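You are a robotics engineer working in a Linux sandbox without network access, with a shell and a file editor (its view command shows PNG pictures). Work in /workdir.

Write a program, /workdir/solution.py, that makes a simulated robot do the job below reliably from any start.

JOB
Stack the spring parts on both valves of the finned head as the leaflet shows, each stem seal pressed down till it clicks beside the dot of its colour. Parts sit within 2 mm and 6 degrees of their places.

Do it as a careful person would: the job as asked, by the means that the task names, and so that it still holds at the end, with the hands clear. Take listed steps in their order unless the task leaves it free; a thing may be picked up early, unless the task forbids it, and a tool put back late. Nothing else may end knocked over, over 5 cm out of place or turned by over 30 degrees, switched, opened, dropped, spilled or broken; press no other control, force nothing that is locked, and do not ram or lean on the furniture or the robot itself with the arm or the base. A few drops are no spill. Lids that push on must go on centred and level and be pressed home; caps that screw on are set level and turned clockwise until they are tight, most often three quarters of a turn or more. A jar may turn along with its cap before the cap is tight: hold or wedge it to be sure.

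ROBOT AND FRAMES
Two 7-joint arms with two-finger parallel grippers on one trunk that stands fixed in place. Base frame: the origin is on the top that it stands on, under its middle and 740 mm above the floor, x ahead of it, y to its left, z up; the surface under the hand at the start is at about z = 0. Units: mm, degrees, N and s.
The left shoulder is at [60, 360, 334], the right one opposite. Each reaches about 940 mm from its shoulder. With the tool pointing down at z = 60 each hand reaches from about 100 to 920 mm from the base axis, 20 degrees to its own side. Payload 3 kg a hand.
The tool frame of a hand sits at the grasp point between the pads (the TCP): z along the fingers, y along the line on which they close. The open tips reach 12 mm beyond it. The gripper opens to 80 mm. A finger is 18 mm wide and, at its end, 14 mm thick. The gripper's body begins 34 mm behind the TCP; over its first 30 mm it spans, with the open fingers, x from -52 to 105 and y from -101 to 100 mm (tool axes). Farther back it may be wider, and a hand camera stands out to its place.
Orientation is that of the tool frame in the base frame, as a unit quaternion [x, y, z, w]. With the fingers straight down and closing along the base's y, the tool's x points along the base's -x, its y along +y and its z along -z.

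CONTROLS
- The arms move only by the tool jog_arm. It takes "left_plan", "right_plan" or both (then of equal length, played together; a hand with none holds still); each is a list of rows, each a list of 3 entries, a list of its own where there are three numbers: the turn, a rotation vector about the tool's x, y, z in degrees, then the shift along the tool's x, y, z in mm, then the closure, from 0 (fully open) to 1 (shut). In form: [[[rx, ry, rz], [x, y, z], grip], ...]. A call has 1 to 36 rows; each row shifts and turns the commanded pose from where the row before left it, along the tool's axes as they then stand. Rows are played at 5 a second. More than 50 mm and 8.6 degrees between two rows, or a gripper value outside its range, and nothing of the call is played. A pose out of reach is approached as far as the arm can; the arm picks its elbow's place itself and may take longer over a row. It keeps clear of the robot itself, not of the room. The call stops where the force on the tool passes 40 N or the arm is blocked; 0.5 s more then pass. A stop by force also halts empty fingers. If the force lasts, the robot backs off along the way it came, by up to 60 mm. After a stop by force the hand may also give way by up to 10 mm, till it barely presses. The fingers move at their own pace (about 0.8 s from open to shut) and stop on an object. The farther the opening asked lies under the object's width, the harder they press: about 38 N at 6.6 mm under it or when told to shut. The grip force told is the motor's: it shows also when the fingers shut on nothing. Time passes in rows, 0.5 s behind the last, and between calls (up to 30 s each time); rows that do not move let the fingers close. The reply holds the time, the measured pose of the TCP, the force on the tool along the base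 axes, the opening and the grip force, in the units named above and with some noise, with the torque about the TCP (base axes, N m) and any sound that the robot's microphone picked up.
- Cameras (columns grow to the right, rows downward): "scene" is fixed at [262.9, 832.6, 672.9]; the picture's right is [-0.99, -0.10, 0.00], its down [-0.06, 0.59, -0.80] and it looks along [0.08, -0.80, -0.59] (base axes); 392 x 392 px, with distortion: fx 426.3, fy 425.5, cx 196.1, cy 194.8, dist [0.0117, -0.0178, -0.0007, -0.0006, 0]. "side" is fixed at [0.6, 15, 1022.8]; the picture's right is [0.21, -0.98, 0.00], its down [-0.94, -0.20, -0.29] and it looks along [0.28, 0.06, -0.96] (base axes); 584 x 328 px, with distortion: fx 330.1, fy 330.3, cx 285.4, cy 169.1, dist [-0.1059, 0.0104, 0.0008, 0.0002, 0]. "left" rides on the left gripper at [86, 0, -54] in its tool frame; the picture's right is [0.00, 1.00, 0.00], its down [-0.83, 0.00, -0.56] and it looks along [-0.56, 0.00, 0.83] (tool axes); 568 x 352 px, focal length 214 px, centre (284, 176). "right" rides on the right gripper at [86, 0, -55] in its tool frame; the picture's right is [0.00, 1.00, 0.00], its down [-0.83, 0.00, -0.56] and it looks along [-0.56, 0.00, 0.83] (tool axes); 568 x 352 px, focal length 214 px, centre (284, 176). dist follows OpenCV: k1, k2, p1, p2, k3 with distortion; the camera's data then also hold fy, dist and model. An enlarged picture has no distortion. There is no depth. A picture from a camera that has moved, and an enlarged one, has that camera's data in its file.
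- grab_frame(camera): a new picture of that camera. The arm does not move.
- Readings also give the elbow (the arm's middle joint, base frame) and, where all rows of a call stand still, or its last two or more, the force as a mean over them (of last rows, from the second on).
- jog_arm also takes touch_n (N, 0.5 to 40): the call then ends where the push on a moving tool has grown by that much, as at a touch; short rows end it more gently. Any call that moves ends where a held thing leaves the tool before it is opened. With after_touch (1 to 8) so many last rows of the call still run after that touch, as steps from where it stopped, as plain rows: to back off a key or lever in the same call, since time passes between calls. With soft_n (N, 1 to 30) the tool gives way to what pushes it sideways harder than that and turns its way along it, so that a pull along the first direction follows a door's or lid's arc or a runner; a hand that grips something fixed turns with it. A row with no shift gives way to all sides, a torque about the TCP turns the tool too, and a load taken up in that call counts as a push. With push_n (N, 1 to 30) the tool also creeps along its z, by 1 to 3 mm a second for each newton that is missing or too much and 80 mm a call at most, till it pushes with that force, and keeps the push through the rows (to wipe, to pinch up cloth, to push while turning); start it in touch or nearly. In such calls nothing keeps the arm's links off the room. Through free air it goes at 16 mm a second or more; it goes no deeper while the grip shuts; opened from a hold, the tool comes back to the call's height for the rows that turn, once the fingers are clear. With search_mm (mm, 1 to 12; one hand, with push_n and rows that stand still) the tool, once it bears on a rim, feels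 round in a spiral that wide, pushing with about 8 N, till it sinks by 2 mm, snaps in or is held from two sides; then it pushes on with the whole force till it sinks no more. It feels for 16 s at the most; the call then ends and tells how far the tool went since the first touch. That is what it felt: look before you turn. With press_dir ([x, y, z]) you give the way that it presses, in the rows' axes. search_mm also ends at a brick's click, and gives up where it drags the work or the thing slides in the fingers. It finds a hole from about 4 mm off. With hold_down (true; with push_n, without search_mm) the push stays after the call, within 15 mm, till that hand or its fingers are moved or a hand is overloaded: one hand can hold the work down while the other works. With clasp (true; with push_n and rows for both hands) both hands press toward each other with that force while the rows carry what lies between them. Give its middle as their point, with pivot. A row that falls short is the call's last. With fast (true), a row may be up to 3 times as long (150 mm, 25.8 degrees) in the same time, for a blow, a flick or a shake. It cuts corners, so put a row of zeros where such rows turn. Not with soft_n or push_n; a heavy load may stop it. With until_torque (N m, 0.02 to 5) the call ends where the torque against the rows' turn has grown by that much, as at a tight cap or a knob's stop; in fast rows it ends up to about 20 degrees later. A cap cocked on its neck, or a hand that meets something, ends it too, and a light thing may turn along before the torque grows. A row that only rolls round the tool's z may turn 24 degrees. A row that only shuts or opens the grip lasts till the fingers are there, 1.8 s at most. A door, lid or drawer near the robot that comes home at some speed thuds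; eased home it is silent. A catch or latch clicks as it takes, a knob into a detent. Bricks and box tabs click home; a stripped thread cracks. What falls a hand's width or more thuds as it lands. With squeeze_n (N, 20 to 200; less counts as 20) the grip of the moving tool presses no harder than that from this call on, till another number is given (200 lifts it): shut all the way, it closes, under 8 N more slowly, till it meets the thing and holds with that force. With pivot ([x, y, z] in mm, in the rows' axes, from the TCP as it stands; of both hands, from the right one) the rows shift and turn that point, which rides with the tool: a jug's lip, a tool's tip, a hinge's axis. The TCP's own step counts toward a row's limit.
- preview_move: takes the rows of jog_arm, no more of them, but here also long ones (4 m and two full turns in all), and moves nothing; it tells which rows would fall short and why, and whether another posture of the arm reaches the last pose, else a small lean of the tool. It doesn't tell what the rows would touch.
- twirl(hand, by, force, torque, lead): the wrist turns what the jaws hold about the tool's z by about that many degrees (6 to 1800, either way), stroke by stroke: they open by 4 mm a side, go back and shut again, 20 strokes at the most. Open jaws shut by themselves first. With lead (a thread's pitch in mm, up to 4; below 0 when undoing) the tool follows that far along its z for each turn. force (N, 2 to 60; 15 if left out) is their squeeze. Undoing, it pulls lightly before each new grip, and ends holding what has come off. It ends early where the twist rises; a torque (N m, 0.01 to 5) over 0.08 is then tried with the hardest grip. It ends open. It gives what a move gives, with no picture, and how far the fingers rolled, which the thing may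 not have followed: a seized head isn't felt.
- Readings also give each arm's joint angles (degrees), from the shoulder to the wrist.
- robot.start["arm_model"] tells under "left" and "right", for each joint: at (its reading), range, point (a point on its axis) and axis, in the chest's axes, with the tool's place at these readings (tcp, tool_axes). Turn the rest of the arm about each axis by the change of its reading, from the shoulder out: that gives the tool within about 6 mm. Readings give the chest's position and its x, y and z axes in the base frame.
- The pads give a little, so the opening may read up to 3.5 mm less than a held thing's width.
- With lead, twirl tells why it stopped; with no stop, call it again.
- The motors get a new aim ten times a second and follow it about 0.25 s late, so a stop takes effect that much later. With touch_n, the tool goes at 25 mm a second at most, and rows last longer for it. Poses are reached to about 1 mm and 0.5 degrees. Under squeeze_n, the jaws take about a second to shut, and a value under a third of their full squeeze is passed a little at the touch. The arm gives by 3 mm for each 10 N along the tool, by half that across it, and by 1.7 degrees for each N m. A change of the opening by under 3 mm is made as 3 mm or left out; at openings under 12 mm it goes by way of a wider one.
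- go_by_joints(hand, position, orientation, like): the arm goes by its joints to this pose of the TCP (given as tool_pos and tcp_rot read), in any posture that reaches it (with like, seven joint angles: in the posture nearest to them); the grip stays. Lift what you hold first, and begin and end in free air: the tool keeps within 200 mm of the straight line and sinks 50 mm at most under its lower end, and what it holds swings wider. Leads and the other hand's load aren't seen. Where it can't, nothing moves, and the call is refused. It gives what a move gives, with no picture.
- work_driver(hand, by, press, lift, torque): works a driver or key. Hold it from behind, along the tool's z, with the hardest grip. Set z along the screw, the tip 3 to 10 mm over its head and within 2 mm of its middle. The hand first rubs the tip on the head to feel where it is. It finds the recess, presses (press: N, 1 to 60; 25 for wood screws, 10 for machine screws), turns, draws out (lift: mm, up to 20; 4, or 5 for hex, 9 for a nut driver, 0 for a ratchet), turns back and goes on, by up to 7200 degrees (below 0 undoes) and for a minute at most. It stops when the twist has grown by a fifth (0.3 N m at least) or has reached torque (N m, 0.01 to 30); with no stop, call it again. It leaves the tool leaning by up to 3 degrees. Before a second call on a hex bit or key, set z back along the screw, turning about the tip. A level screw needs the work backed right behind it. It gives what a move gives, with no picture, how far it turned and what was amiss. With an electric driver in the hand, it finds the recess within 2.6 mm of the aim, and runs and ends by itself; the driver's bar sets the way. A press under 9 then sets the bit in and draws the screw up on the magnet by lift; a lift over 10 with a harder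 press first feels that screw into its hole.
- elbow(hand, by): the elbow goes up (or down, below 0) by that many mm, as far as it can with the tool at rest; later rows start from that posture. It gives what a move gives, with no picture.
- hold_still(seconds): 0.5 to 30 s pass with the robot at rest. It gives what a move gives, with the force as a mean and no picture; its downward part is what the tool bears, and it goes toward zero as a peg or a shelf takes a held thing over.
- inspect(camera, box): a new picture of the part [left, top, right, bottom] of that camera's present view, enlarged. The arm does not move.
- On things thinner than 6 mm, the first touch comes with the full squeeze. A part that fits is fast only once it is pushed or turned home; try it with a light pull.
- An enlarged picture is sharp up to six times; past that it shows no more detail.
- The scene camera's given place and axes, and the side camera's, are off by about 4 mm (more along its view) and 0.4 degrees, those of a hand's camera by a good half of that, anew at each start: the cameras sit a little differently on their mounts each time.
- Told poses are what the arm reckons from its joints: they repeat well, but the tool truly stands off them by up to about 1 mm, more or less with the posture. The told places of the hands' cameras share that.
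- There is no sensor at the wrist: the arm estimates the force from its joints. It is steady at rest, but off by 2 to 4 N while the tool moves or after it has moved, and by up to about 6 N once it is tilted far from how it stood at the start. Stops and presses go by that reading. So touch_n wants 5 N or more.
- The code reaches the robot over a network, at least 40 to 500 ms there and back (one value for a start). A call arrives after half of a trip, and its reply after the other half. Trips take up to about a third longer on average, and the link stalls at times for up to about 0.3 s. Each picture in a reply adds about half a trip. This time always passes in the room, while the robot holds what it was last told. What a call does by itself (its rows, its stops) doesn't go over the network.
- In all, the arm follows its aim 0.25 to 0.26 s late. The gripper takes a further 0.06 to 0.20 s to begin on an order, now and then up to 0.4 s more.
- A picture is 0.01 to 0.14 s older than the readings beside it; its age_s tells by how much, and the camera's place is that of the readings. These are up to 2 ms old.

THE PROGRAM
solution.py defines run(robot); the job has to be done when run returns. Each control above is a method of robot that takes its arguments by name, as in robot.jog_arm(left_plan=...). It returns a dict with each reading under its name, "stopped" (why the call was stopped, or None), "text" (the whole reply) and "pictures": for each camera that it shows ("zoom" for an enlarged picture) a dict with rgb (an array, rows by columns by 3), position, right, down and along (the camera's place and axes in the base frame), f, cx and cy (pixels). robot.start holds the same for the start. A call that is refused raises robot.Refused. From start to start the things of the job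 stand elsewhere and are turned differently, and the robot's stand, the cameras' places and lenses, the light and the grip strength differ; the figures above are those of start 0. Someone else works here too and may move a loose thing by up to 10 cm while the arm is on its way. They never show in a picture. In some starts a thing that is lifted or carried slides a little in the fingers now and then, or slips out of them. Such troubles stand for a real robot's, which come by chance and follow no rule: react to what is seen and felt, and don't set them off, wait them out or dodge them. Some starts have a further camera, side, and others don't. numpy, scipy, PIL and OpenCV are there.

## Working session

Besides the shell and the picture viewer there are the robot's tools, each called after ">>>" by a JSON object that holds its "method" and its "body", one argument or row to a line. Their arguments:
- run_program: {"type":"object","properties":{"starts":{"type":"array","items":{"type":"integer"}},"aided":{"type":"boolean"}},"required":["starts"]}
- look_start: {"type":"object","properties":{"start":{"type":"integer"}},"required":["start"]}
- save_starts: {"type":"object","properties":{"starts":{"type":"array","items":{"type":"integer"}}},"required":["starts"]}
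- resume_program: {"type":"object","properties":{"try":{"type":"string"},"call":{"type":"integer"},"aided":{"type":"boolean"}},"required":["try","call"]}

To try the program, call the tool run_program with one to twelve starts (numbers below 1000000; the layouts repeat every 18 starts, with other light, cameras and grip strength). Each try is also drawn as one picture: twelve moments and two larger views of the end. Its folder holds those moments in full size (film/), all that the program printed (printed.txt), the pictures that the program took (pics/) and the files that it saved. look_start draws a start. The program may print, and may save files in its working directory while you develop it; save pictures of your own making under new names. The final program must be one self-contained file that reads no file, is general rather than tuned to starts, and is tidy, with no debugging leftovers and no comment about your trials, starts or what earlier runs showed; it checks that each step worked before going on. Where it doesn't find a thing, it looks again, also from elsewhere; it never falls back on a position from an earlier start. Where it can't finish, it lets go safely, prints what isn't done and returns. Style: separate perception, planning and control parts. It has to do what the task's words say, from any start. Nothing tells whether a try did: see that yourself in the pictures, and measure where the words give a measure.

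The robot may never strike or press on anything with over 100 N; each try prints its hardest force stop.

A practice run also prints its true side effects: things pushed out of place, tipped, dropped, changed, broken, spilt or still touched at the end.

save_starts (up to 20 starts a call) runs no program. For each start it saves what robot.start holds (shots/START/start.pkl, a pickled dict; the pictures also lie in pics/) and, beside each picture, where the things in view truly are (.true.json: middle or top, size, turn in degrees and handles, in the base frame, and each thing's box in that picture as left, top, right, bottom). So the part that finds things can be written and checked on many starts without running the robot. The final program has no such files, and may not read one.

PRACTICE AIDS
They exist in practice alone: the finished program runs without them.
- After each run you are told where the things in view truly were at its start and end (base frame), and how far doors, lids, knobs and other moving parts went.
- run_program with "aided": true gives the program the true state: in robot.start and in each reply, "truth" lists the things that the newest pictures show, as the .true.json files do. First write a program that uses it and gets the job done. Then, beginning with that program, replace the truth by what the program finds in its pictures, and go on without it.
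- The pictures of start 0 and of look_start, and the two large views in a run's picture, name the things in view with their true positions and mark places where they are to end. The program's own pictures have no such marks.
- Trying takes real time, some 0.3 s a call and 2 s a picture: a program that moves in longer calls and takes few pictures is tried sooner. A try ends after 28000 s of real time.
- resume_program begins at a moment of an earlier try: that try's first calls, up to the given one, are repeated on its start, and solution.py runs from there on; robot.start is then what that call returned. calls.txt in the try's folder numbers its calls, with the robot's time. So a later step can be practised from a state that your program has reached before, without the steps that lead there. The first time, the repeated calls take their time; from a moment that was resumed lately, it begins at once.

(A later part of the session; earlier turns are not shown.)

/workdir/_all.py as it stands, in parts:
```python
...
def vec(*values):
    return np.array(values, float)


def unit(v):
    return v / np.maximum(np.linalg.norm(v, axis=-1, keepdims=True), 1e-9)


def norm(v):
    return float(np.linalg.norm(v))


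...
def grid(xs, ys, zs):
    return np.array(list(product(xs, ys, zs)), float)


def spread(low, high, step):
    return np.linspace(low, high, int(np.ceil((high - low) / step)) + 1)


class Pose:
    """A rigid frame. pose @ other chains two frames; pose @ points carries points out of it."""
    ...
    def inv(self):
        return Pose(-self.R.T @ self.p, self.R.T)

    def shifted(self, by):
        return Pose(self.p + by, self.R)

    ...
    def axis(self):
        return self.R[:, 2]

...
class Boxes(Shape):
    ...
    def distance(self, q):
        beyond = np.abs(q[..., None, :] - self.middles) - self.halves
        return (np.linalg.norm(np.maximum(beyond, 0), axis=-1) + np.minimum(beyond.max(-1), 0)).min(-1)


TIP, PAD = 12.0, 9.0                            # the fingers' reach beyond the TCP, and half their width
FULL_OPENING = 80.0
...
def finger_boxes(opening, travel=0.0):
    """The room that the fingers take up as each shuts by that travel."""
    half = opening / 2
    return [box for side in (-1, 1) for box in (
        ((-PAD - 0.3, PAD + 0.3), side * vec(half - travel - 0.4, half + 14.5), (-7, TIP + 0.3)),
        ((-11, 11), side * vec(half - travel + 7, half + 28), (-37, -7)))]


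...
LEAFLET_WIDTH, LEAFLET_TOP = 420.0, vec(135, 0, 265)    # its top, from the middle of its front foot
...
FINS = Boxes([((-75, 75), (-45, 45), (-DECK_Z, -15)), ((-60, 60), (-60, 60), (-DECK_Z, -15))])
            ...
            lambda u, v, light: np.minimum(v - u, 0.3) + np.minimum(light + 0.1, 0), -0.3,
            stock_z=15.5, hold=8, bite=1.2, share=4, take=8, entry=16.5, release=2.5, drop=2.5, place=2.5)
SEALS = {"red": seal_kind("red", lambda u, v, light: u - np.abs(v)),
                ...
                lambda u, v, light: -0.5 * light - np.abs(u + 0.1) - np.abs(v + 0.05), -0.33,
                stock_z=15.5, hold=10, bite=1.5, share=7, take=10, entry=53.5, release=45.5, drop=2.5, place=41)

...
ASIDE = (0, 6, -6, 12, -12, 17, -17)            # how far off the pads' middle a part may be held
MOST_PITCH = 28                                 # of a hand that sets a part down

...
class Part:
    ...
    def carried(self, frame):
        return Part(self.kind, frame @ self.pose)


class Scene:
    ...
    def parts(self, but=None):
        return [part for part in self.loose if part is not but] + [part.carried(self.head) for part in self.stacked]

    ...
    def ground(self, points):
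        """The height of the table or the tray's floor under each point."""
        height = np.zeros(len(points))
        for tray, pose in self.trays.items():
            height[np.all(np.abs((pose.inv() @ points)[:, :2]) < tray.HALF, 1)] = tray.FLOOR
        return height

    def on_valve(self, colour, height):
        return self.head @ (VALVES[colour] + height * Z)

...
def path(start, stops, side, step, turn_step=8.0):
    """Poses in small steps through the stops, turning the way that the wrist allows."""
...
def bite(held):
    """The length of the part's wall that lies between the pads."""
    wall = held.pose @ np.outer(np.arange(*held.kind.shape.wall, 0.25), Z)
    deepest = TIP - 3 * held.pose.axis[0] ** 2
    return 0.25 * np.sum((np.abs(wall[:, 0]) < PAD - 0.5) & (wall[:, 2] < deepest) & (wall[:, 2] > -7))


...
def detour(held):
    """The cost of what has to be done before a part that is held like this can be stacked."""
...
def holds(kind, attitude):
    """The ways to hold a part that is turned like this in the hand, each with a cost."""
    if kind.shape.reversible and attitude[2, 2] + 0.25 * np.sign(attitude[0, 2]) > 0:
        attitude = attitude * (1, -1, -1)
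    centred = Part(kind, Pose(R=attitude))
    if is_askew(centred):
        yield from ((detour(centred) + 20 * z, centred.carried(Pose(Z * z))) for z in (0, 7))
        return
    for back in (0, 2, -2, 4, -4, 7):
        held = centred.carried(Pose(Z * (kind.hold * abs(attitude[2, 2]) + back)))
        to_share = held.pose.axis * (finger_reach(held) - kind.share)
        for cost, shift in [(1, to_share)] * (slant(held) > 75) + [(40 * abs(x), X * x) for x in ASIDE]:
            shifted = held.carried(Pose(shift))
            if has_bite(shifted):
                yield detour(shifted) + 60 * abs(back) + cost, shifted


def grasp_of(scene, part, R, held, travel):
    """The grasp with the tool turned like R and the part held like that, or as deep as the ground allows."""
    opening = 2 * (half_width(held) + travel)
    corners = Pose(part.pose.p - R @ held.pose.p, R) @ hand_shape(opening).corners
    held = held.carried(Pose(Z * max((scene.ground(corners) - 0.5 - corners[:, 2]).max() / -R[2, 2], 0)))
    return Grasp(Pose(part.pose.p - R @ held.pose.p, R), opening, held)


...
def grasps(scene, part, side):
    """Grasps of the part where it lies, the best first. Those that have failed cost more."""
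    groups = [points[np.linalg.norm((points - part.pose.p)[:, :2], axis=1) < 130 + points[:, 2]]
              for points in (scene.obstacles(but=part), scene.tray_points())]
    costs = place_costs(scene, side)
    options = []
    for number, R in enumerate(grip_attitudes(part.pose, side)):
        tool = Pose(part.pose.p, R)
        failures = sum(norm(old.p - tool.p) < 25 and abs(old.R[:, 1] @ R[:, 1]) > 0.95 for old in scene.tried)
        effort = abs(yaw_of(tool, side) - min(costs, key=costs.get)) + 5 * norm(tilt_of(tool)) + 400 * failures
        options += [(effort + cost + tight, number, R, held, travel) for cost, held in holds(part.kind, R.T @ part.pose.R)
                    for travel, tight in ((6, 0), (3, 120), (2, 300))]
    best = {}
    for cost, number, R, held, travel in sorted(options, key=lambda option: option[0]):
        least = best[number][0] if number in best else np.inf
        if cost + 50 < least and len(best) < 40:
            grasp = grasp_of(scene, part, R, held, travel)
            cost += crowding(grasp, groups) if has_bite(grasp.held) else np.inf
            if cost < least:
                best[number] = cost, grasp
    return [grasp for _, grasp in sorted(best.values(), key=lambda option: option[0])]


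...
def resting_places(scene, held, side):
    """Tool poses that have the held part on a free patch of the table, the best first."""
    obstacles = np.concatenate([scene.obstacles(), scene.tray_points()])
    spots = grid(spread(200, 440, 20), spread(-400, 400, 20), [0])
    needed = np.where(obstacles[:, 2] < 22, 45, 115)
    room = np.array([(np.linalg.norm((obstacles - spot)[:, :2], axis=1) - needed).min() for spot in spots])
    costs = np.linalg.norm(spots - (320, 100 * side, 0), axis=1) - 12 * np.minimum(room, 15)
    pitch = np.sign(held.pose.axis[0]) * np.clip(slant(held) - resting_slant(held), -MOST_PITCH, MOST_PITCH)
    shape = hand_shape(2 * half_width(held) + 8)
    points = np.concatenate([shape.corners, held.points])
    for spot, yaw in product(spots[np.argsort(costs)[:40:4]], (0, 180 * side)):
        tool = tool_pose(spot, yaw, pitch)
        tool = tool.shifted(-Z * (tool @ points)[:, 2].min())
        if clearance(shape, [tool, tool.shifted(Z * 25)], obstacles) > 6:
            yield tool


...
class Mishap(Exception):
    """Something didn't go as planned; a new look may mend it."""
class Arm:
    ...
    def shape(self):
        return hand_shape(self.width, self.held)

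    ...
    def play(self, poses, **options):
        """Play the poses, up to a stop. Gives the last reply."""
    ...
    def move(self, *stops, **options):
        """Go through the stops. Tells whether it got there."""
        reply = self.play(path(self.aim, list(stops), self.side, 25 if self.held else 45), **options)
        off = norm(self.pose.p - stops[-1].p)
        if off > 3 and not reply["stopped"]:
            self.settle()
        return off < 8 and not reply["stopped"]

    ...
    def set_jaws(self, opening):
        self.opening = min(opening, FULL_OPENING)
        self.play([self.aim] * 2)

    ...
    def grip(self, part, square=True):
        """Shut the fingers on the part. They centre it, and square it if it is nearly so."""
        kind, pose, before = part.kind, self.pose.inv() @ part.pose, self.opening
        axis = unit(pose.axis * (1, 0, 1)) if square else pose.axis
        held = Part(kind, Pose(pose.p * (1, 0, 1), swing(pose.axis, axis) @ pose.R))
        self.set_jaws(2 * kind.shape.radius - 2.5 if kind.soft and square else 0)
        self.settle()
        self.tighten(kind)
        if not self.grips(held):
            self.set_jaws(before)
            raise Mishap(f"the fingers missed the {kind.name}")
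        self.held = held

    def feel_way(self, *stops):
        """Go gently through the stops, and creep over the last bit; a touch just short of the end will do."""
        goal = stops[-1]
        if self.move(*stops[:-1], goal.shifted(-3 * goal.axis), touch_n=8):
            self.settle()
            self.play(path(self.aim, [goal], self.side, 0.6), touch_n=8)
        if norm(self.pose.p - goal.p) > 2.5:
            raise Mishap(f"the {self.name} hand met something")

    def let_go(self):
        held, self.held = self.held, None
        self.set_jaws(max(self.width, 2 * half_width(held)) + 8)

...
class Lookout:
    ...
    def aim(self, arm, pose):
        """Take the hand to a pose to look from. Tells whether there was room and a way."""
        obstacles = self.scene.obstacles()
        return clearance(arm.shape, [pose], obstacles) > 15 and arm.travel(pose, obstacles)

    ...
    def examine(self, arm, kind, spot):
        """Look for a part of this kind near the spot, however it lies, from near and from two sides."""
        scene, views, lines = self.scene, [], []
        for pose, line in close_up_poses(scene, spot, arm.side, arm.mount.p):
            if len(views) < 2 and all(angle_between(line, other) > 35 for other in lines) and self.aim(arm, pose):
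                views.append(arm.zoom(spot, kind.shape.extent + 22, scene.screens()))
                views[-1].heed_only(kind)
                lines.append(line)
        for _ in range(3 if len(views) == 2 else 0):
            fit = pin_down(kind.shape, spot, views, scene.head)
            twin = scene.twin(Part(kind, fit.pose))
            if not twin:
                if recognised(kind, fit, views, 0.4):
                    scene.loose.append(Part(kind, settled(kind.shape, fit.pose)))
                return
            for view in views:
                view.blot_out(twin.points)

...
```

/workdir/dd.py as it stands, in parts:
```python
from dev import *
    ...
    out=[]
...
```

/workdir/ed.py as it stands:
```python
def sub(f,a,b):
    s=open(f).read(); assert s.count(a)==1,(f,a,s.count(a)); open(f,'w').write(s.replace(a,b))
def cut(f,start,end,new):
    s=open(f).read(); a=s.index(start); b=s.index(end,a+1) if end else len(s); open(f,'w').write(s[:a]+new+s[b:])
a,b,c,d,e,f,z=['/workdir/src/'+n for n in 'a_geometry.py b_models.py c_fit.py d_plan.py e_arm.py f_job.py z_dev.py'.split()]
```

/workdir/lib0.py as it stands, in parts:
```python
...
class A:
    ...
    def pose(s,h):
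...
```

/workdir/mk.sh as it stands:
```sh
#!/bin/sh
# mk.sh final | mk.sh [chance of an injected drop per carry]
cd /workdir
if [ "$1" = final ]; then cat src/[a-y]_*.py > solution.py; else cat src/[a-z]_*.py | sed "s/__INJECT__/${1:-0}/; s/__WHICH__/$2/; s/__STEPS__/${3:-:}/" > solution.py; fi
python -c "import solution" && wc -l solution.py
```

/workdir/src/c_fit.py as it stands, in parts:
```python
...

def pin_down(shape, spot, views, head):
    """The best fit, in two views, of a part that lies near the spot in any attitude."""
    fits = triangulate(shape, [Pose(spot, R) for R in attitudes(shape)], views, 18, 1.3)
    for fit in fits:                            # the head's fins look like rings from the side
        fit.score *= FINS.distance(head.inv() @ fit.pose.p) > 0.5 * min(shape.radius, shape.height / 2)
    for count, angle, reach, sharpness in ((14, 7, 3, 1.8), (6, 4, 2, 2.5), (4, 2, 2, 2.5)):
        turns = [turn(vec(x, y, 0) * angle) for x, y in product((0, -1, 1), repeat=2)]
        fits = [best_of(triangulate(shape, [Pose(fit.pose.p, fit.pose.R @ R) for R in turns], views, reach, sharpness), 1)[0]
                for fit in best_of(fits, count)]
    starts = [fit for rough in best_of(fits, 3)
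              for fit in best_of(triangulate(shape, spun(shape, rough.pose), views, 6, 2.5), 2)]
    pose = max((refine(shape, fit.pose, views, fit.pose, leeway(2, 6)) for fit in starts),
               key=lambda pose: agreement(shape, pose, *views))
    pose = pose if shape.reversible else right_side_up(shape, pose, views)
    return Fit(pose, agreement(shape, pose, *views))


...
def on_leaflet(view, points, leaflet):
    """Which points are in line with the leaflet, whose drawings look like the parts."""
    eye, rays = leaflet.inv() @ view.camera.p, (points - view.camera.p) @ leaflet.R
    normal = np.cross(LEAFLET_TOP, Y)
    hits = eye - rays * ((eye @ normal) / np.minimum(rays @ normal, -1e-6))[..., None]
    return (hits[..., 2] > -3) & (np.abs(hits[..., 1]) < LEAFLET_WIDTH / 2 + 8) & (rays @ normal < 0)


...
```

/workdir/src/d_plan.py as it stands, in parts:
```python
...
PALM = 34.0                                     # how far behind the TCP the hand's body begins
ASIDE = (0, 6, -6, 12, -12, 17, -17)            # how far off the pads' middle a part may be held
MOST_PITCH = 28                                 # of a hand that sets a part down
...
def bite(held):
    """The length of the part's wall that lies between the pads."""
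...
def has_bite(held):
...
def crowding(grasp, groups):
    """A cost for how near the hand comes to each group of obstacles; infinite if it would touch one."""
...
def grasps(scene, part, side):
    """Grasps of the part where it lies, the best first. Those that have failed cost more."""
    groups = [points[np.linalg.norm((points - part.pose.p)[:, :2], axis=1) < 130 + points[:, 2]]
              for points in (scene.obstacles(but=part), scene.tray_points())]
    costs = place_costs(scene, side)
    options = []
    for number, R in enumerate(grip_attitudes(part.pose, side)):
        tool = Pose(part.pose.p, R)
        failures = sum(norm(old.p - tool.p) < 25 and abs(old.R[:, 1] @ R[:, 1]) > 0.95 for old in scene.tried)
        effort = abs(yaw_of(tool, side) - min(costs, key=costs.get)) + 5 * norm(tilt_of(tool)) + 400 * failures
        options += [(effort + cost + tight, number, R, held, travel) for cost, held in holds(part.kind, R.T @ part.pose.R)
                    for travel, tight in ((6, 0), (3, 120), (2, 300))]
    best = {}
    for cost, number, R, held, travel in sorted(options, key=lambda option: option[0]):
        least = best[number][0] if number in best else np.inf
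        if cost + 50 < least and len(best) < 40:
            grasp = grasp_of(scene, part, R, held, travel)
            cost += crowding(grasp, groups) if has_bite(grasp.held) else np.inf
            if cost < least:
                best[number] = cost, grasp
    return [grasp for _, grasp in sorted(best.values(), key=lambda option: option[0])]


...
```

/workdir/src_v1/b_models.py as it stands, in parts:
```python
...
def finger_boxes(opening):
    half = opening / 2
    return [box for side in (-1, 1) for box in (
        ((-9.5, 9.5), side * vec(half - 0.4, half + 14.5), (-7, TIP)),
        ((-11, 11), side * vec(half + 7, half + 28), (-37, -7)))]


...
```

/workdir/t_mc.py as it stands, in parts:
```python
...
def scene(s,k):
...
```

View /workdir/v/a.png

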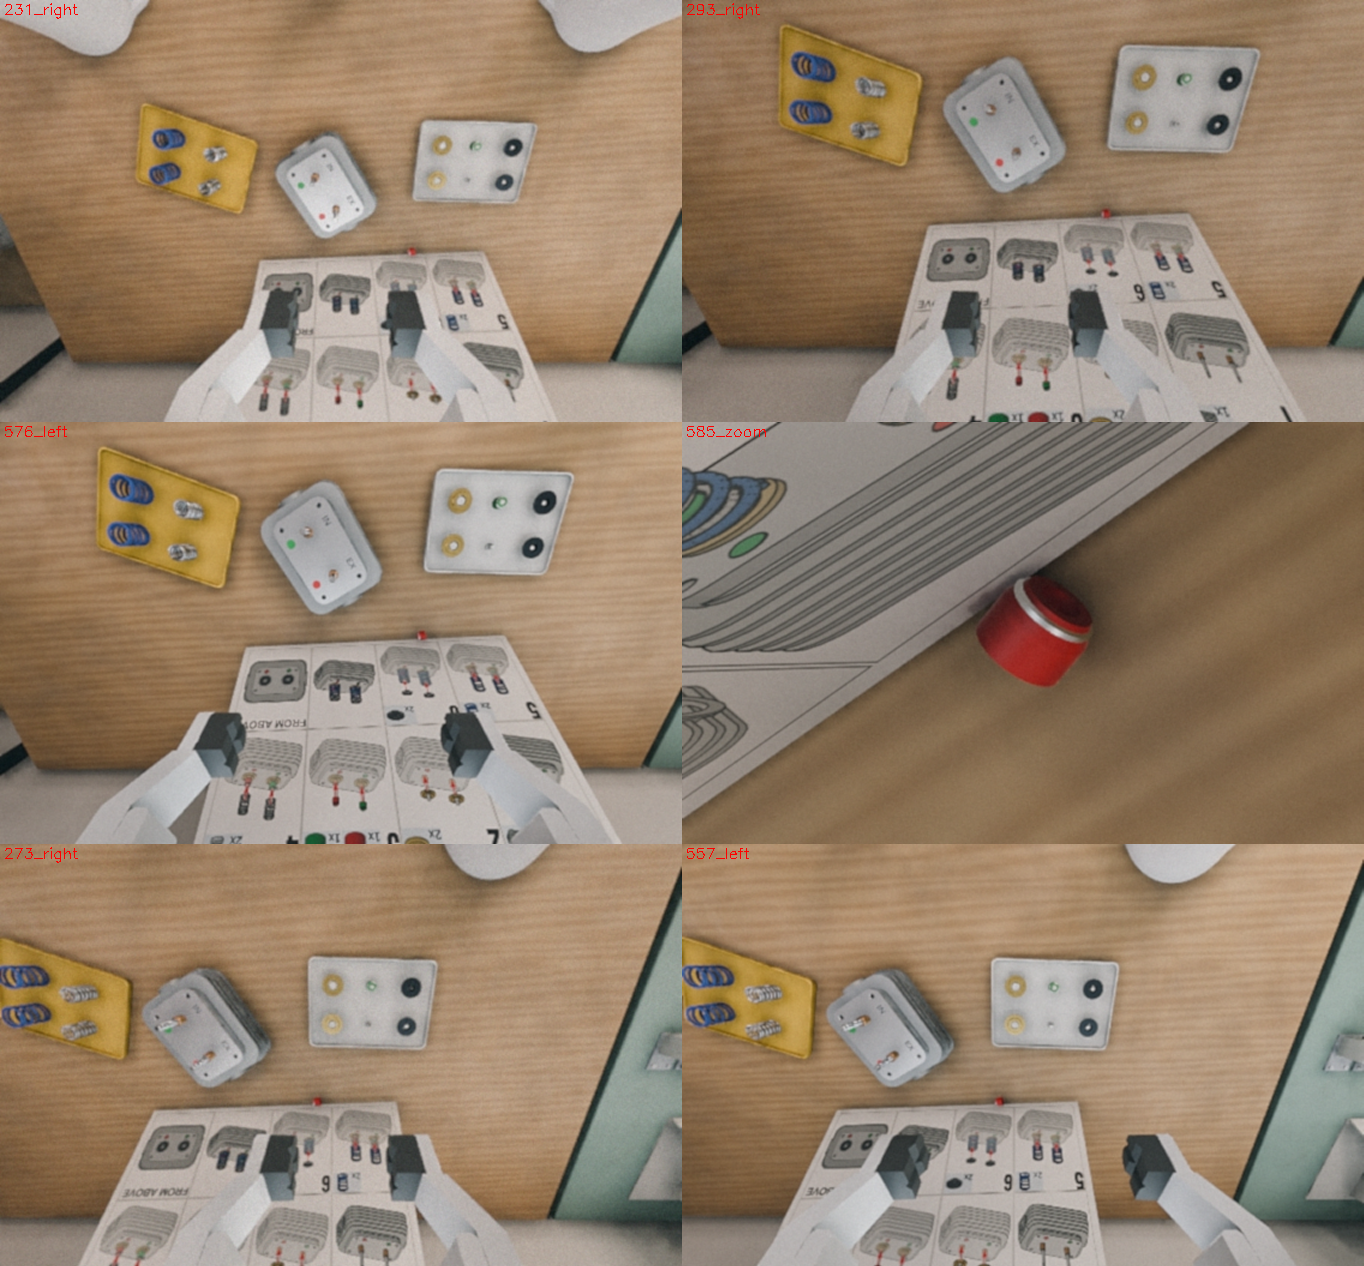

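```bash
cd /workdir && python - <<'E'
from ed import *
sub(b,"TIP, PAD = 12.0, 9.0 ","TIP, PAD = 12.6, 9.0 ")
sub(b,"(-7, TIP + 0.3))","(-7, TIP))")
sub(d,"deepest = TIP - 3 * held.pose.axis[0] ** 2","deepest = TIP - 0.5 - 3 * held.pose.axis[0] ** 2")
sub(d,"(scene.ground(corners) - 0.5 - corners[:, 2])","(scene.ground(corners) + 0.4 - corners[:, 2])")
sub(d,'''        yield from ((detour(centred) + 20 * z, centred.carried(Pose(Z * z))) for z in (0, 7))
''','''        for x, z in product(ASIDE[:5], (0, 7)):
            yield detour(centred) + 40 * abs(x) + 20 * z, centred.carried(Pose((x, 0, z)))
''')
sub(d,"if cost + 50 < least and len(best) < 40:","if cost + 50 < least:")
sub(e,"        self.set_jaws(2 * kind.shape.radius - 2.5 if kind.soft and square else 0)\n",
 "        self.set_jaws(((2 * kind.shape.radius if square else kind.shape.height) - 2.5) * kind.soft)\n")
sub(e,'''            self.play(path(self.aim, [goal], self.side, 0.6), touch_n=8)
        if norm(self.pose.p - goal.p) > 2.5:
            raise Mishap(f"the {self.name} hand met something")
''','''            self.play(path(self.aim, [goal], self.side, 0.6), touch_n=8)
        short = (goal.p - self.pose.p) @ goal.axis
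        if norm(self.pose.p - goal.p) > 2.5:
            raise Mishap(f"the {self.name} hand met something")
        if short > 0.6:                         # fingers that rest on something can't shut
            self.move(self.aim.shifted(-(0.4 + (self.aim.p - self.pose.p) @ goal.axis) * goal.axis))
''')
sub(c,"return (hits[..., 2] > -3) &","return (hits[..., 2] > 14) &")
sub(c,'''"""Which points are in line with the leaflet, whose drawings look like the parts."""''','''"""Which points are in line with the leaflet's drawings, which look like the parts."""''')
sub(c,'''def pin_down(shape, spot, views, head):
    """The best fit, in two views, of a part that lies near the spot in any attitude."""''','''def pin_down(shape, spot, views, room_at):
    """The best fit, in two views, of a part that lies near the spot in any attitude, where there is room for it."""''')
sub(c,'''    for fit in fits:                            # the head's fins look like rings from the side
        fit.score *= FINS.distance(head.inv() @ fit.pose.p) > 0.5 * min(shape.radius, shape.height / 2)
''','''    for fit in fits:
        fit.score *= room_at(fit.pose.p) > 0.5 * min(shape.radius, shape.height / 2)
''')
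sub(d,'''    def on_valve(self, colour, height):''','''    def room_at(self, point):
        """How far the point is from the head's fins and from the leaflet: on both, there are lines like a part's."""
        q = self.leaflet.inv() @ point
        before = norm(np.cross(q * (1, 0, 1), unit(LEAFLET_TOP))) if abs(q[1]) < LEAFLET_WIDTH / 2 else np.inf
        return min(before, FINS.distance(self.head.inv() @ point))

    def on_valve(self, colour, height):''')
sub(f,"fit = pin_down(kind.shape, spot, views, scene.head)","fit = pin_down(kind.shape, spot, views, scene.room_at)")
E
cat t_mc.py; cat t_g.py | head -40
```

```text
from dev import *
import time,sys
from multiprocessing import Pool
K={k.name:k for k,_ in STEPS}
def scene(s,k):
    L=layout(s); sc=Scene(); g=lambda n:[t for t in L if t['name']==n]
    if not all(g(n) for n in ('finned head','seal tray','spring tray','spring leaflet')): return None
    t=g('finned head')[0]; sc.head=Pose((*t['centre'][:2],58),turn(Z*t['yaw']))
    t=g('spring leaflet')[0]; R=turn(Z*(t['yaw']+90)); sc.leaflet=Pose(vec(*t['centre'][:2],0)-R@X*95,R)
    for tr,nm,f in ((TRAYS[0],'seal tray',180),(TRAYS[1],'spring tray',0)):
        t=g(nm)[0]; sc.trays[tr]=Pose((*t['centre'][:2],0),turn(Z*(t['yaw']+f)))
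    order=[kk for kk,_ in STEPS]; mine=[]
    for tr,P in sc.trays.items():
        for j,(slot,ks) in enumerate(tr.slots):
            kk=ks[j%len(ks)]; p=Part(kk,Pose(P@(slot+Z*kk.stock_z)))
            if kk is k and not mine: mine.append(p)
            elif order.index(kk)>=order.index(k): sc.loose.append(p)
    return sc,mine[0].pose.p
def one(i):
    rng=np.random.default_rng(i); k=[SEAT,SEALS['red'],INNER,OUTER,RETAINER][i%5]
    while True:
        x=scene(int(rng.integers(18)),k)
        if not x: continue
        sc,p0=x; sh=k.shape
        p=p0+(sc.head.p-p0)*rng.uniform(0,1.1)+rng.normal(0,30,3)
        lean=rng.choice([0,0,180] if sh.is_flat else [0,90,90,90] if sh.reversible else [0,180,90,113])
        R=turn(Z*rng.uniform(0,360))@turn(Y*lean); p[2]=0
        part=Part(k,Pose(p,R)); gr=sc.ground(part.points)
        if np.ptp(gr)>0: continue
        low=(part.pose@np.concatenate([circle(r,z*Z,16)[0] for r,z in sh.section]) if hasattr(sh,'section') else part.points)[:,2].min()
        part=Part(k,Pose(p+Z*(gr[0]-low),R)); q=part.pose.inv()@np.concatenate([sc.obstacles(),sc.tray_points(),sc.head@slab(75,60,22,[-56])])
        if np.any((np.hypot(q[:,0],q[:,1])<sh.radius+1)&(np.abs(q[:,2])<sh.height/2+1)): continue
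        h=sc.head.inv()@part.pose.p
        if abs(h[0])<75 and abs(h[1])<60: continue
        tp=sc.tray_points()
        if np.linalg.norm((tp-part.pose.p)[:,:2],axis=1).min()<min(sh.radius,sh.height/2 if lean%180 else 99): continue
        break
    sc.loose.append(part); t=time.time(); g=grasps(sc,part,1) or grasps(sc,part,-1)
    hh=g and g[0].held
    return i,k.name[-8:],lean,'tray' if gr[0] else 'table',h[:2].round(),'NONE' if not g else 'ASKEW' if is_askew(hh) else 'stack' if is_stackable(hh) else 'pass' if is_passable(hh) else 'down%d'%resting_slant(hh),round(time.time()-t)
if __name__=='__main__':
    import collections
    with Pool(2) as p: R=p.map(one,range(int(sys.argv[1])))
    for k,v in sorted(collections.Counter((r[1],int(r[2]),r[5]) for r in R).items()): print(*k,v,end=' | ')
    print()
    for r in R:
        if r[5]=='NONE': print(*r)
from dd import *
import time
from multiprocessing import Pool
S=samples(); pins=pickle.load(open('pins.pkl','rb'))
def scene_of(r,i):
    sc=Scene(); sc.head=Pose(*r['head']); sc.leaflet=Pose(*r['leaflet']); k=r['k']
    h=[x for x in r['all'] if x['name']=='finned head']
    if h and norm(np.array(h[0]['centre'])[:2]-sc.head.p[:2])>5: sc.head=Pose((*h[0]['centre'][:2],58),turn(Z*h[0]['yaw']))
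    order=[kk for kk,_ in STEPS]
    sc.loose=[Part(K[n],Pose(p,R)) for n,p,R in r['loose'] if order.index(K[n])>=order.index(k)]
    for tr,nm,f in ((TRAYS[0],'seal tray',180),(TRAYS[1],'spring tray',0)):
        t=[x for q in S if q['st']==r['st'] for x in q['all'] if x['name']==nm]
        if t: sc.trays[tr]=Pose((*t[0]['centre'][:2],0),turn(Z*(t[0]['yaw']+f)))
    part=Part(k,Pose(*pins[i][:2])); sc.loose=[q for q in sc.loose if norm(q.pose.p-part.pose.p)>8]; sc.loose.append(part); return sc,part
def one(i):
    r=S[i]
    sc,part=scene_of(r,i); t=time.time(); o=[]
    for side in ((1,-1) if r['arm']=='right' else (-1,1)):
        g=grasps(sc,part,side)
        if not g: o.append('NONE'); continue
        h=g[0].held
        o.append('%2d %s th%3.0f lean%2.0f op%d at%s b%.1f cr%.0f'%(len(g),'ASKEW' if is_askew(h) else 'stack' if is_stackable(h) else 'pass ' if is_passable(h) else 'down%d'%resting_slant(h),slant(h),norm(tilt_of(g[0].tool)),g[0].opening-2*part.kind.shape.radius+.1,h.pose.p[::2].round().astype(int),bite(h),crowding(g[0],[sc.obstacles(part),sc.tray_points()])))
        break
    return ' '.join([str(i),r['kind'][-8:],'%3d'%part.pose.lean,' | '.join(o),'%.1fs'%(time.time()-t)])
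if __name__=='__main__':
    with Pool(2) as p: print('\n'.join(p.map(one,sorted(pins))))
```

```bash
cd /workdir && time python t_mc.py 200
```

```text
ing seat 0 NONE 14 | ing seat 0 stack 10 | ing seat 180 NONE 1 | ing seat 180 down180 1 | ing seat 180 pass 14 | r spring 0 stack 20 | r spring 90 ASKEW 22 | r spring 90 down0 5 | r spring 90 down90 2 | r spring 90 pass 31 | retainer 0 down0 3 | retainer 0 stack 23 | retainer 180 NONE 1 | retainer 180 pass 13 | tem seal 0 down0 1 | tem seal 0 stack 6 | tem seal 90 ASKEW 4 | tem seal 90 NONE 1 | tem seal 90 down0 1 | tem seal 113 ASKEW 10 | tem seal 113 down180 1 | tem seal 113 down90 2 | tem seal 113 pass 1 | tem seal 180 down180 3 | tem seal 180 pass 10 | 
5 ing seat 0 table [100.  -4.] NONE 2
25 ing seat 0 table [-40. -77.] NONE 2
35 ing seat 0 table [ 95. -19.] NONE 2
40 ing seat 0 table [ 5. 81.] NONE 2
50 ing seat 0 table [-98.  52.] NONE 2
55 ing seat 0 table [ 99. -20.] NONE 2
60 ing seat 0 table [106.  69.] NONE 2
61 tem seal 90 table [88. -2.] NONE 3
65 ing seat 0 table [18. 84.] NONE 2
69 retainer 180 table [102. -40.] NONE 3
70 ing seat 0 table [-10. -87.] NONE 2
100 ing seat 0 table [109. -57.] NONE 2
120 ing seat 0 table [ 94. -16.] NONE 2
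130 ing seat 180 tray [146.   5.] NONE 6
140 ing seat 0 table [-35.  79.] NONE 2
180 ing seat 0 table [ 67. 103.] NONE 2
195 ing seat 0 table [-19. -79.] NONE 2
real	3m57.133s
user	7m35.404s
sys	0m2.783s
```

```bash
cd /workdir && python - <<'E'
from ed import *
sub(b,"stock_z=15.5, hold=8, bite=1.2,","stock_z=15.5, hold=8, bite=0.7,")
sub(b,"stock_z=15.5, hold=10, bite=1.5,","stock_z=15.5, hold=10, bite=1.2,")
sub(d,"ASIDE = (0, 6, -6, 12, -12, 17, -17)  ","ASIDE = (0, 6, -6, 12, -12, 8, -8, 17, -17)")
sub(d,"cost += crowding(grasp, groups) if has_bite(grasp.held) else np.inf","cost += crowding(grasp, groups) + 300 / (bite(grasp.held) + 0.5) if has_bite(grasp.held) else np.inf")
E
grep -n "ASIDE =" src/d_plan.py; time python t_mc.py 200
```

```text
9:ASIDE = (0, 6, -6, 12, -12, 8, -8, 17, -17)          # how far off the pads' middle a part may be held
ing seat 0 NONE 2 | ing seat 0 down0 2 | ing seat 0 stack 20 | ing seat 180 NONE 1 | ing seat 180 down180 1 | ing seat 180 pass 14 | r spring 0 stack 20 | r spring 90 ASKEW 22 | r spring 90 down0 5 | r spring 90 down90 2 | r spring 90 pass 31 | retainer 0 down0 3 | retainer 0 stack 23 | retainer 180 NONE 1 | retainer 180 pass 13 | tem seal 0 down0 1 | tem seal 0 stack 6 | tem seal 90 ASKEW 4 | tem seal 90 NONE 1 | tem seal 90 down0 1 | tem seal 113 ASKEW 10 | tem seal 113 down180 1 | tem seal 113 down90 2 | tem seal 113 pass 1 | tem seal 180 down180 3 | tem seal 180 pass 10 | 
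60 ing seat 0 table [106.  69.] NONE 7
61 tem seal 90 table [88. -2.] NONE 4
69 retainer 180 table [102. -40.] NONE 4
130 ing seat 180 tray [146.   5.] NONE 9
180 ing seat 0 table [ 67. 103.] NONE 3
real	5m37.815s
user	10m44.732s
sys	0m2.476s
```

```bash
cd /workdir && python - <<'E'
from ed import *
sub(d,'''    spots = grid(spread(200, 440, 20), spread(-400, 400, 20), [0])
''','''    spots = grid(spread(200, 440, 20), spread(-400, 400, 20), [0])
    spots = spots[np.linalg.norm(np.abs(spots) - SHOULDER, axis=1) > 260]
''')
sub(d,"MOST_PITCH = 28 ","SHOULDER = vec(60, 360, 0)                      # the left arm's foot\nMOST_PITCH = 28 ")
E
./mk.sh 0.6 inner,outer
```

```text
1893 solution.py
```

>>> {"method": "run_program", "body": {
  "starts": [0,4,6,9,12,15]
}}

```text
start 0: the program ran to its end; ended at 927 s after 632 calls; force stops 0; side effects: none; picture: runs/030_start0/film.png
truly, at the start (base frame, mm): finned head middle [193.0, 26.0, 54.0], turned 162.0 degrees; spring seat middle [222.0, 205.0, 16.0], turned -90.0 degrees; inner spring middle [229.0, -141.0, 23.0], turned -98.0 degrees; outer spring middle [220.0, -210.0, 25.0], turned -98.0 degrees; spring retainer middle [222.0, 315.0, 16.0], turned -90.0 degrees; spring seat middle [278.0, 205.0, 16.0], turned -90.0 degrees; inner spring middle [285.0, -149.0, 23.0], turned -98.0 degrees; outer spring middle [275.0, -218.0, 25.0], turned -98.0 degrees; spring retainer middle [278.0, 315.0, 16.0], turned -90.0 degrees; green stem seal middle [222.0, 260.0, 11.0], turned -90.0 degrees; red stem seal middle [278.0, 260.0, 11.0], turned -90.0 degrees; spring leaflet middle [516.0, 94.0, 133.0], turned -73.0 degrees; seal tray middle [250.0, 260.0, 9.0], turned -90.0 degrees
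truly, at the end (base frame, mm): finned head middle [192.0, 26.0, 54.0], turned 162.0 degrees; spring seat middle [165.0, 34.0, 61.0], turned -105.0 degrees; inner spring middle [165.0, 35.0, 81.0], turned 45.0 degrees; outer spring middle [220.0, 17.0, 81.0], turned 148.0 degrees; spring retainer middle [165.0, 34.0, 99.0], turned -74.0 degrees; spring seat middle [220.0, 17.0, 61.0], turned -108.0 degrees; inner spring middle [220.0, 17.0, 81.0], turned -132.0 degrees; outer spring middle [164.0, 34.0, 81.0], turned -68.0 degrees; spring retainer middle [220.0, 16.0, 99.0], turned -90.0 degrees; green stem seal middle [220.0, 17.0, 71.0], turned -75.0 degrees; red stem seal middle [165.0, 34.0, 71.0], turned -76.0 degrees; spring leaflet middle [516.0, 94.0, 133.0], turned -73.0 degrees; spring tray middle [252.0, -180.0, 8.0], turned -98.0 degrees; seal tray middle [249.0, 260.0, 9.0], turned -90.0 degrees
Looking again: the inner spring slipped out of the fingers
Looking again: the inner spring slipped out of the fingers
Looking again: the outer spring slipped out of the fingers

start 4: the program ran to its end; ended at 598 s after 456 calls; force stops 0; side effects: none; picture: runs/030_start4/film.png
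truly, at the start (base frame, mm): finned head middle [261.0, -9.0, 54.0], turned -10.0 degrees; spring seat middle [272.0, 155.0, 16.0], turned -90.0 degrees; inner spring middle [284.0, -232.0, 23.0], turned -79.0 degrees; outer spring middle [297.0, -301.0, 25.0], turned -79.0 degrees; spring retainer middle [272.0, 265.0, 16.0], turned -90.0 degrees; spring seat middle [328.0, 155.0, 16.0], turned -90.0 degrees; inner spring middle [339.0, -221.0, 23.0], turned -79.0 degrees; outer spring middle [352.0, -290.0, 25.0], turned -79.0 degrees; spring retainer middle [328.0, 265.0, 16.0], turned -90.0 degrees; green stem seal middle [272.0, 210.0, 11.0], turned -90.0 degrees; red stem seal middle [328.0, 210.0, 11.0], turned -90.0 degrees; spring leaflet middle [574.0, 79.0, 133.0], turned -87.0 degrees; seal tray middle [300.0, 210.0, 9.0], turned -90.0 degrees
truly, at the end (base frame, mm): finned head middle [261.0, -9.0, 54.0], turned -10.0 degrees; spring seat middle [290.0, -15.0, 61.0], turned -105.0 degrees; inner spring middle [290.0, -15.0, 81.0], turned -78.0 degrees; outer spring middle [290.0, -15.0, 81.0], turned -78.0 degrees; spring retainer middle [290.0, -15.0, 99.0], turned -59.0 degrees; spring seat middle [232.0, -4.0, 61.0], turned -136.0 degrees; inner spring middle [233.0, -4.0, 81.0], turned -79.0 degrees; outer spring middle [233.0, -4.0, 81.0], turned 28.0 degrees; spring retainer middle [233.0, -4.0, 99.0], turned -91.0 degrees; green stem seal middle [233.0, -4.0, 71.0], turned -90.0 degrees; spring leaflet middle [574.0, 79.0, 133.0], turned -87.0 degrees; seal tray middle [299.0, 210.0, 9.0], turned -90.0 degrees; spring tray middle [318.0, -261.0, 8.0], turned -79.0 degrees
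truly, parts that move: blue mailer left front ear turns from 90 (shut) to 0 (open) degrees: -0 at the start, -0 to -0 on the way, -0 at the end; blue mailer left outer wall turns from 90 (shut) to 0 (open) degrees: -0 at the start, -0 to -0 on the way, -0 at the end; blue mailer front wall turns from 90 (shut) to 0 (open) degrees: 0 at the start, 0 to 0 on the way, 0 at the end; blue mailer right inner wall turns from 90 (shut) to 0 (open) degrees: 0 at the start, 0 to 0 on the way, 0 at the end; blue mailer right outer wall turns from 90 (shut) to 0 (open) degrees: -0 at the start, -0 to -0 on the way, -0 at the end
Looking again: the outer spring slipped out of the fingers

start 6: the program ran to its end; ended at 1255 s after 788 calls; force stops 0; side effects: none; picture: runs/030_start6/film.png
truly, at the start (base frame, mm): finned head middle [309.0, -42.0, 54.0], turned 90.0 degrees; spring seat middle [222.0, 105.0, 16.0], turned -90.0 degrees; inner spring middle [229.0, -308.0, 23.0], turned -55.0 degrees; outer spring middle [270.0, -365.0, 25.0], turned -55.0 degrees; spring retainer middle [222.0, 215.0, 16.0], turned -90.0 degrees; spring seat middle [278.0, 105.0, 16.0], turned -90.0 degrees; inner spring middle [275.0, -275.0, 23.0], turned -55.0 degrees; outer spring middle [316.0, -333.0, 25.0], turned -55.0 degrees; spring retainer middle [278.0, 215.0, 16.0], turned -90.0 degrees; green stem seal middle [222.0, 160.0, 11.0], turned -90.0 degrees; red stem seal middle [278.0, 160.0, 11.0], turned -90.0 degrees; spring leaflet middle [536.0, -36.0, 133.0], turned -100.0 degrees; spring tray middle [272.0, -320.0, 8.0], turned -55.0 degrees; seal tray middle [250.0, 160.0, 9.0], turned -90.0 degrees
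truly, at the end (base frame, mm): finned head middle [307.0, -43.0, 54.0], turned 89.0 degrees; spring seat middle [307.0, -72.0, 61.0], turned -151.0 degrees; inner spring middle [307.0, -72.0, 81.0], turned -43.0 degrees; outer spring middle [307.0, -73.0, 81.0], turned -10.0 degrees; spring retainer middle [307.0, -72.0, 99.0], turned -90.0 degrees; spring seat middle [308.0, -14.0, 61.0], turned -120.0 degrees; inner spring middle [307.0, -14.0, 81.0], turned -85.0 degrees; outer spring middle [307.0, -13.0, 81.0], turned -126.0 degrees; spring retainer middle [307.0, -14.0, 99.0], turned -90.0 degrees; green stem seal middle [307.0, -72.0, 71.0], turned -86.0 degrees; red stem seal middle [308.0, -14.0, 71.0], turned -90.0 degrees; spring leaflet middle [536.0, -36.0, 133.0], turned -100.0 degrees; seal tray middle [250.0, 160.0, 9.0], turned -90.0 degrees
Looking again: the inner spring slipped out of the fingers
Looking again: the inner spring slipped out of the fingers
Looking again: the inner spring can't be found
Looking again: the outer spring slipped out of the fingers
Looking again: the outer spring slipped out of the fingers

start 9: the program ran to its end; ended at 790 s after 548 calls; force stops 1, the hardest at 48 N; side effects: none; picture: runs/030_start9/film.png
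truly, at the start (base frame, mm): finned head middle [171.0, -98.0, 54.0], turned -166.0 degrees; spring seat middle [222.0, 55.0, 16.0], turned -90.0 degrees; inner spring middle [225.0, -312.0, 23.0], turned -101.0 degrees; outer spring middle [212.0, -381.0, 25.0], turned -101.0 degrees; spring retainer middle [222.0, 165.0, 16.0], turned -90.0 degrees; spring seat middle [278.0, 55.0, 16.0], turned -90.0 degrees; inner spring middle [280.0, -323.0, 23.0], turned -101.0 degrees; outer spring middle [267.0, -392.0, 25.0], turned -101.0 degrees; spring retainer middle [278.0, 165.0, 16.0], turned -90.0 degrees; green stem seal middle [222.0, 110.0, 11.0], turned -90.0 degrees; red stem seal middle [278.0, 110.0, 11.0], turned -90.0 degrees; spring leaflet middle [541.0, -98.0, 133.0], turned -86.0 degrees; spring tray middle [246.0, -352.0, 8.0], turned -101.0 degrees
truly, at the end (base frame, mm): finned head middle [172.0, -98.0, 54.0], turned -166.0 degrees; spring seat middle [143.0, -106.0, 61.0], turned 75.0 degrees; inner spring middle [143.0, -106.0, 81.0], turned -4.0 degrees; outer spring middle [143.0, -106.0, 81.0], turned 3.0 degrees; spring retainer middle [143.0, -105.0, 99.0], turned -90.0 degrees; spring seat middle [199.0, -91.0, 61.0], turned -75.0 degrees; inner spring middle [199.0, -92.0, 81.0], turned -128.0 degrees; outer spring middle [199.0, -92.0, 81.0], turned -179.0 degrees; spring retainer middle [200.0, -91.0, 99.0], turned -89.0 degrees; green stem seal middle [200.0, -91.0, 71.0], turned -91.0 degrees; seal tray middle [250.0, 110.0, 9.0], turned -90.0 degrees; spring leaflet middle [541.0, -98.0, 133.0], turned -86.0 degrees
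Looking again: the inner spring slipped out of the fingers
Looking again: the inner spring slipped out of the fingers
Looking again: the outer spring slipped out of the fingers

start 12: the program ran to its end; ended at 735 s after 543 calls; force stops 1, the hardest at 40 N; side effects: none; picture: runs/030_start12/film.png
truly, at the start (base frame, mm): finned head middle [250.0, -101.0, 54.0], turned -12.0 degrees; spring seat middle [273.0, 54.0, 16.0], turned -87.0 degrees; inner spring middle [270.0, -311.0, 23.0], turned -103.0 degrees; outer spring middle [255.0, -380.0, 25.0], turned -103.0 degrees; spring retainer middle [267.0, 164.0, 16.0], turned -87.0 degrees; spring seat middle [329.0, 58.0, 16.0], turned -87.0 degrees; inner spring middle [325.0, -324.0, 23.0], turned -103.0 degrees; outer spring middle [309.0, -392.0, 25.0], turned -103.0 degrees; spring retainer middle [323.0, 167.0, 16.0], turned -87.0 degrees; green stem seal middle [270.0, 109.0, 11.0], turned -87.0 degrees; red stem seal middle [326.0, 113.0, 11.0], turned -87.0 degrees; spring leaflet middle [569.0, -214.0, 133.0], turned -88.0 degrees; seal tray middle [298.0, 111.0, 9.0], turned -87.0 degrees; spring tray middle [290.0, -352.0, 8.0], turned -103.0 degrees
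truly, at the end (base frame, mm): finned head middle [247.0, -100.0, 54.0], turned -12.0 degrees; spring seat middle [275.0, -106.0, 61.0], turned 167.0 degrees; inner spring middle [275.0, -106.0, 81.0], turned -73.0 degrees; outer spring middle [275.0, -106.0, 81.0], turned -103.0 degrees; spring retainer middle [275.0, -106.0, 99.0], turned -101.0 degrees; spring seat middle [218.0, -94.0, 61.0], turned -132.0 degrees; inner spring middle [218.0, -94.0, 81.0], turned -102.0 degrees; outer spring middle [218.0, -95.0, 81.0], turned -102.0 degrees; spring retainer middle [218.0, -95.0, 99.0], turned -87.0 degrees; green stem seal middle [218.0, -95.0, 71.0], turned -87.0 degrees; seal tray middle [297.0, 111.0, 9.0], turned -86.0 degrees; spring leaflet middle [569.0, -214.0, 133.0], turned -88.0 degrees
Looking again: the red stem seal slipped out of the fingers
Looking again: the inner spring slipped out of the fingers
Looking again: the outer spring slipped out of the fingers
Looking again: the outer spring slipped out of the fingers
Looking again: the spring retainer slipped out of the fingers

start 15: the program ran to its end; ended at 2659 s after 1679 calls; force stops 0; side effects: none; picture: runs/030_start15/film.png
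truly, at the start (base frame, mm): finned head middle [330.0, -39.0, 54.0], turned -175.0 degrees; spring seat middle [283.0, 98.0, 16.0], turned -81.0 degrees; inner spring middle [284.0, -267.0, 23.0], turned -78.0 degrees; outer spring middle [299.0, -336.0, 25.0], turned -78.0 degrees; spring retainer middle [267.0, 207.0, 16.0], turned -81.0 degrees; spring seat middle [339.0, 107.0, 16.0], turned -81.0 degrees; inner spring middle [339.0, -255.0, 23.0], turned -78.0 degrees; outer spring middle [354.0, -324.0, 25.0], turned -78.0 degrees; spring retainer middle [322.0, 215.0, 16.0], turned -81.0 degrees; spring leaflet middle [539.0, -65.0, 133.0], turned -93.0 degrees; spring tray middle [319.0, -296.0, 8.0], turned -78.0 degrees; seal tray middle [303.0, 157.0, 9.0], turned -81.0 degrees
truly, at the end (base frame, mm): finned head middle [330.0, -39.0, 54.0], turned -174.0 degrees; spring seat middle [301.0, -42.0, 61.0], turned -80.0 degrees; inner spring middle [301.0, -41.0, 81.0], turned -77.0 degrees; outer spring middle [299.0, -336.0, 25.0], turned -78.0 degrees; spring retainer middle [266.0, 206.0, 16.0], turned -82.0 degrees; spring seat middle [359.0, -36.0, 61.0], turned -81.0 degrees; inner spring middle [311.0, -112.0, 18.0], turned -56.0 degrees; outer spring middle [354.0, -324.0, 25.0], turned -78.0 degrees; spring retainer middle [322.0, 214.0, 16.0], turned -81.0 degrees; green stem seal middle [359.0, -36.0, 71.0], turned -81.0 degrees; red stem seal middle [301.0, -42.0, 71.0], turned -82.0 degrees; spring leaflet middle [539.0, -65.0, 133.0], turned -93.0 degrees; seal tray middle [302.0, 156.0, 9.0], turned -81.0 degrees
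Looking again: the inner spring slipped out of the fingers
Looking again: no hand can get at the inner spring
Looking again: the inner spring can't be found
Looking again: the inner spring can't be found
Looking again: no hand can get at the inner spring
Looking again: the inner spring can't be found
Looking again: the inner spring isn't where it was
Looking again: the inner spring isn't where it was
Looking again: the inner spring can't be found
Looking again: no hand can get at the inner spring
Looking again: the inner spring can't be found
Looking again: the inner spring can't be found
Looking again: no hand can get at the inner spring
Giving up: the inner spring can't be brought home. Not done: inner spring by the green dot, outer spring by the red dot, outer spring by the green dot, spring retainer by the red dot, spring retainer by the green dot
```

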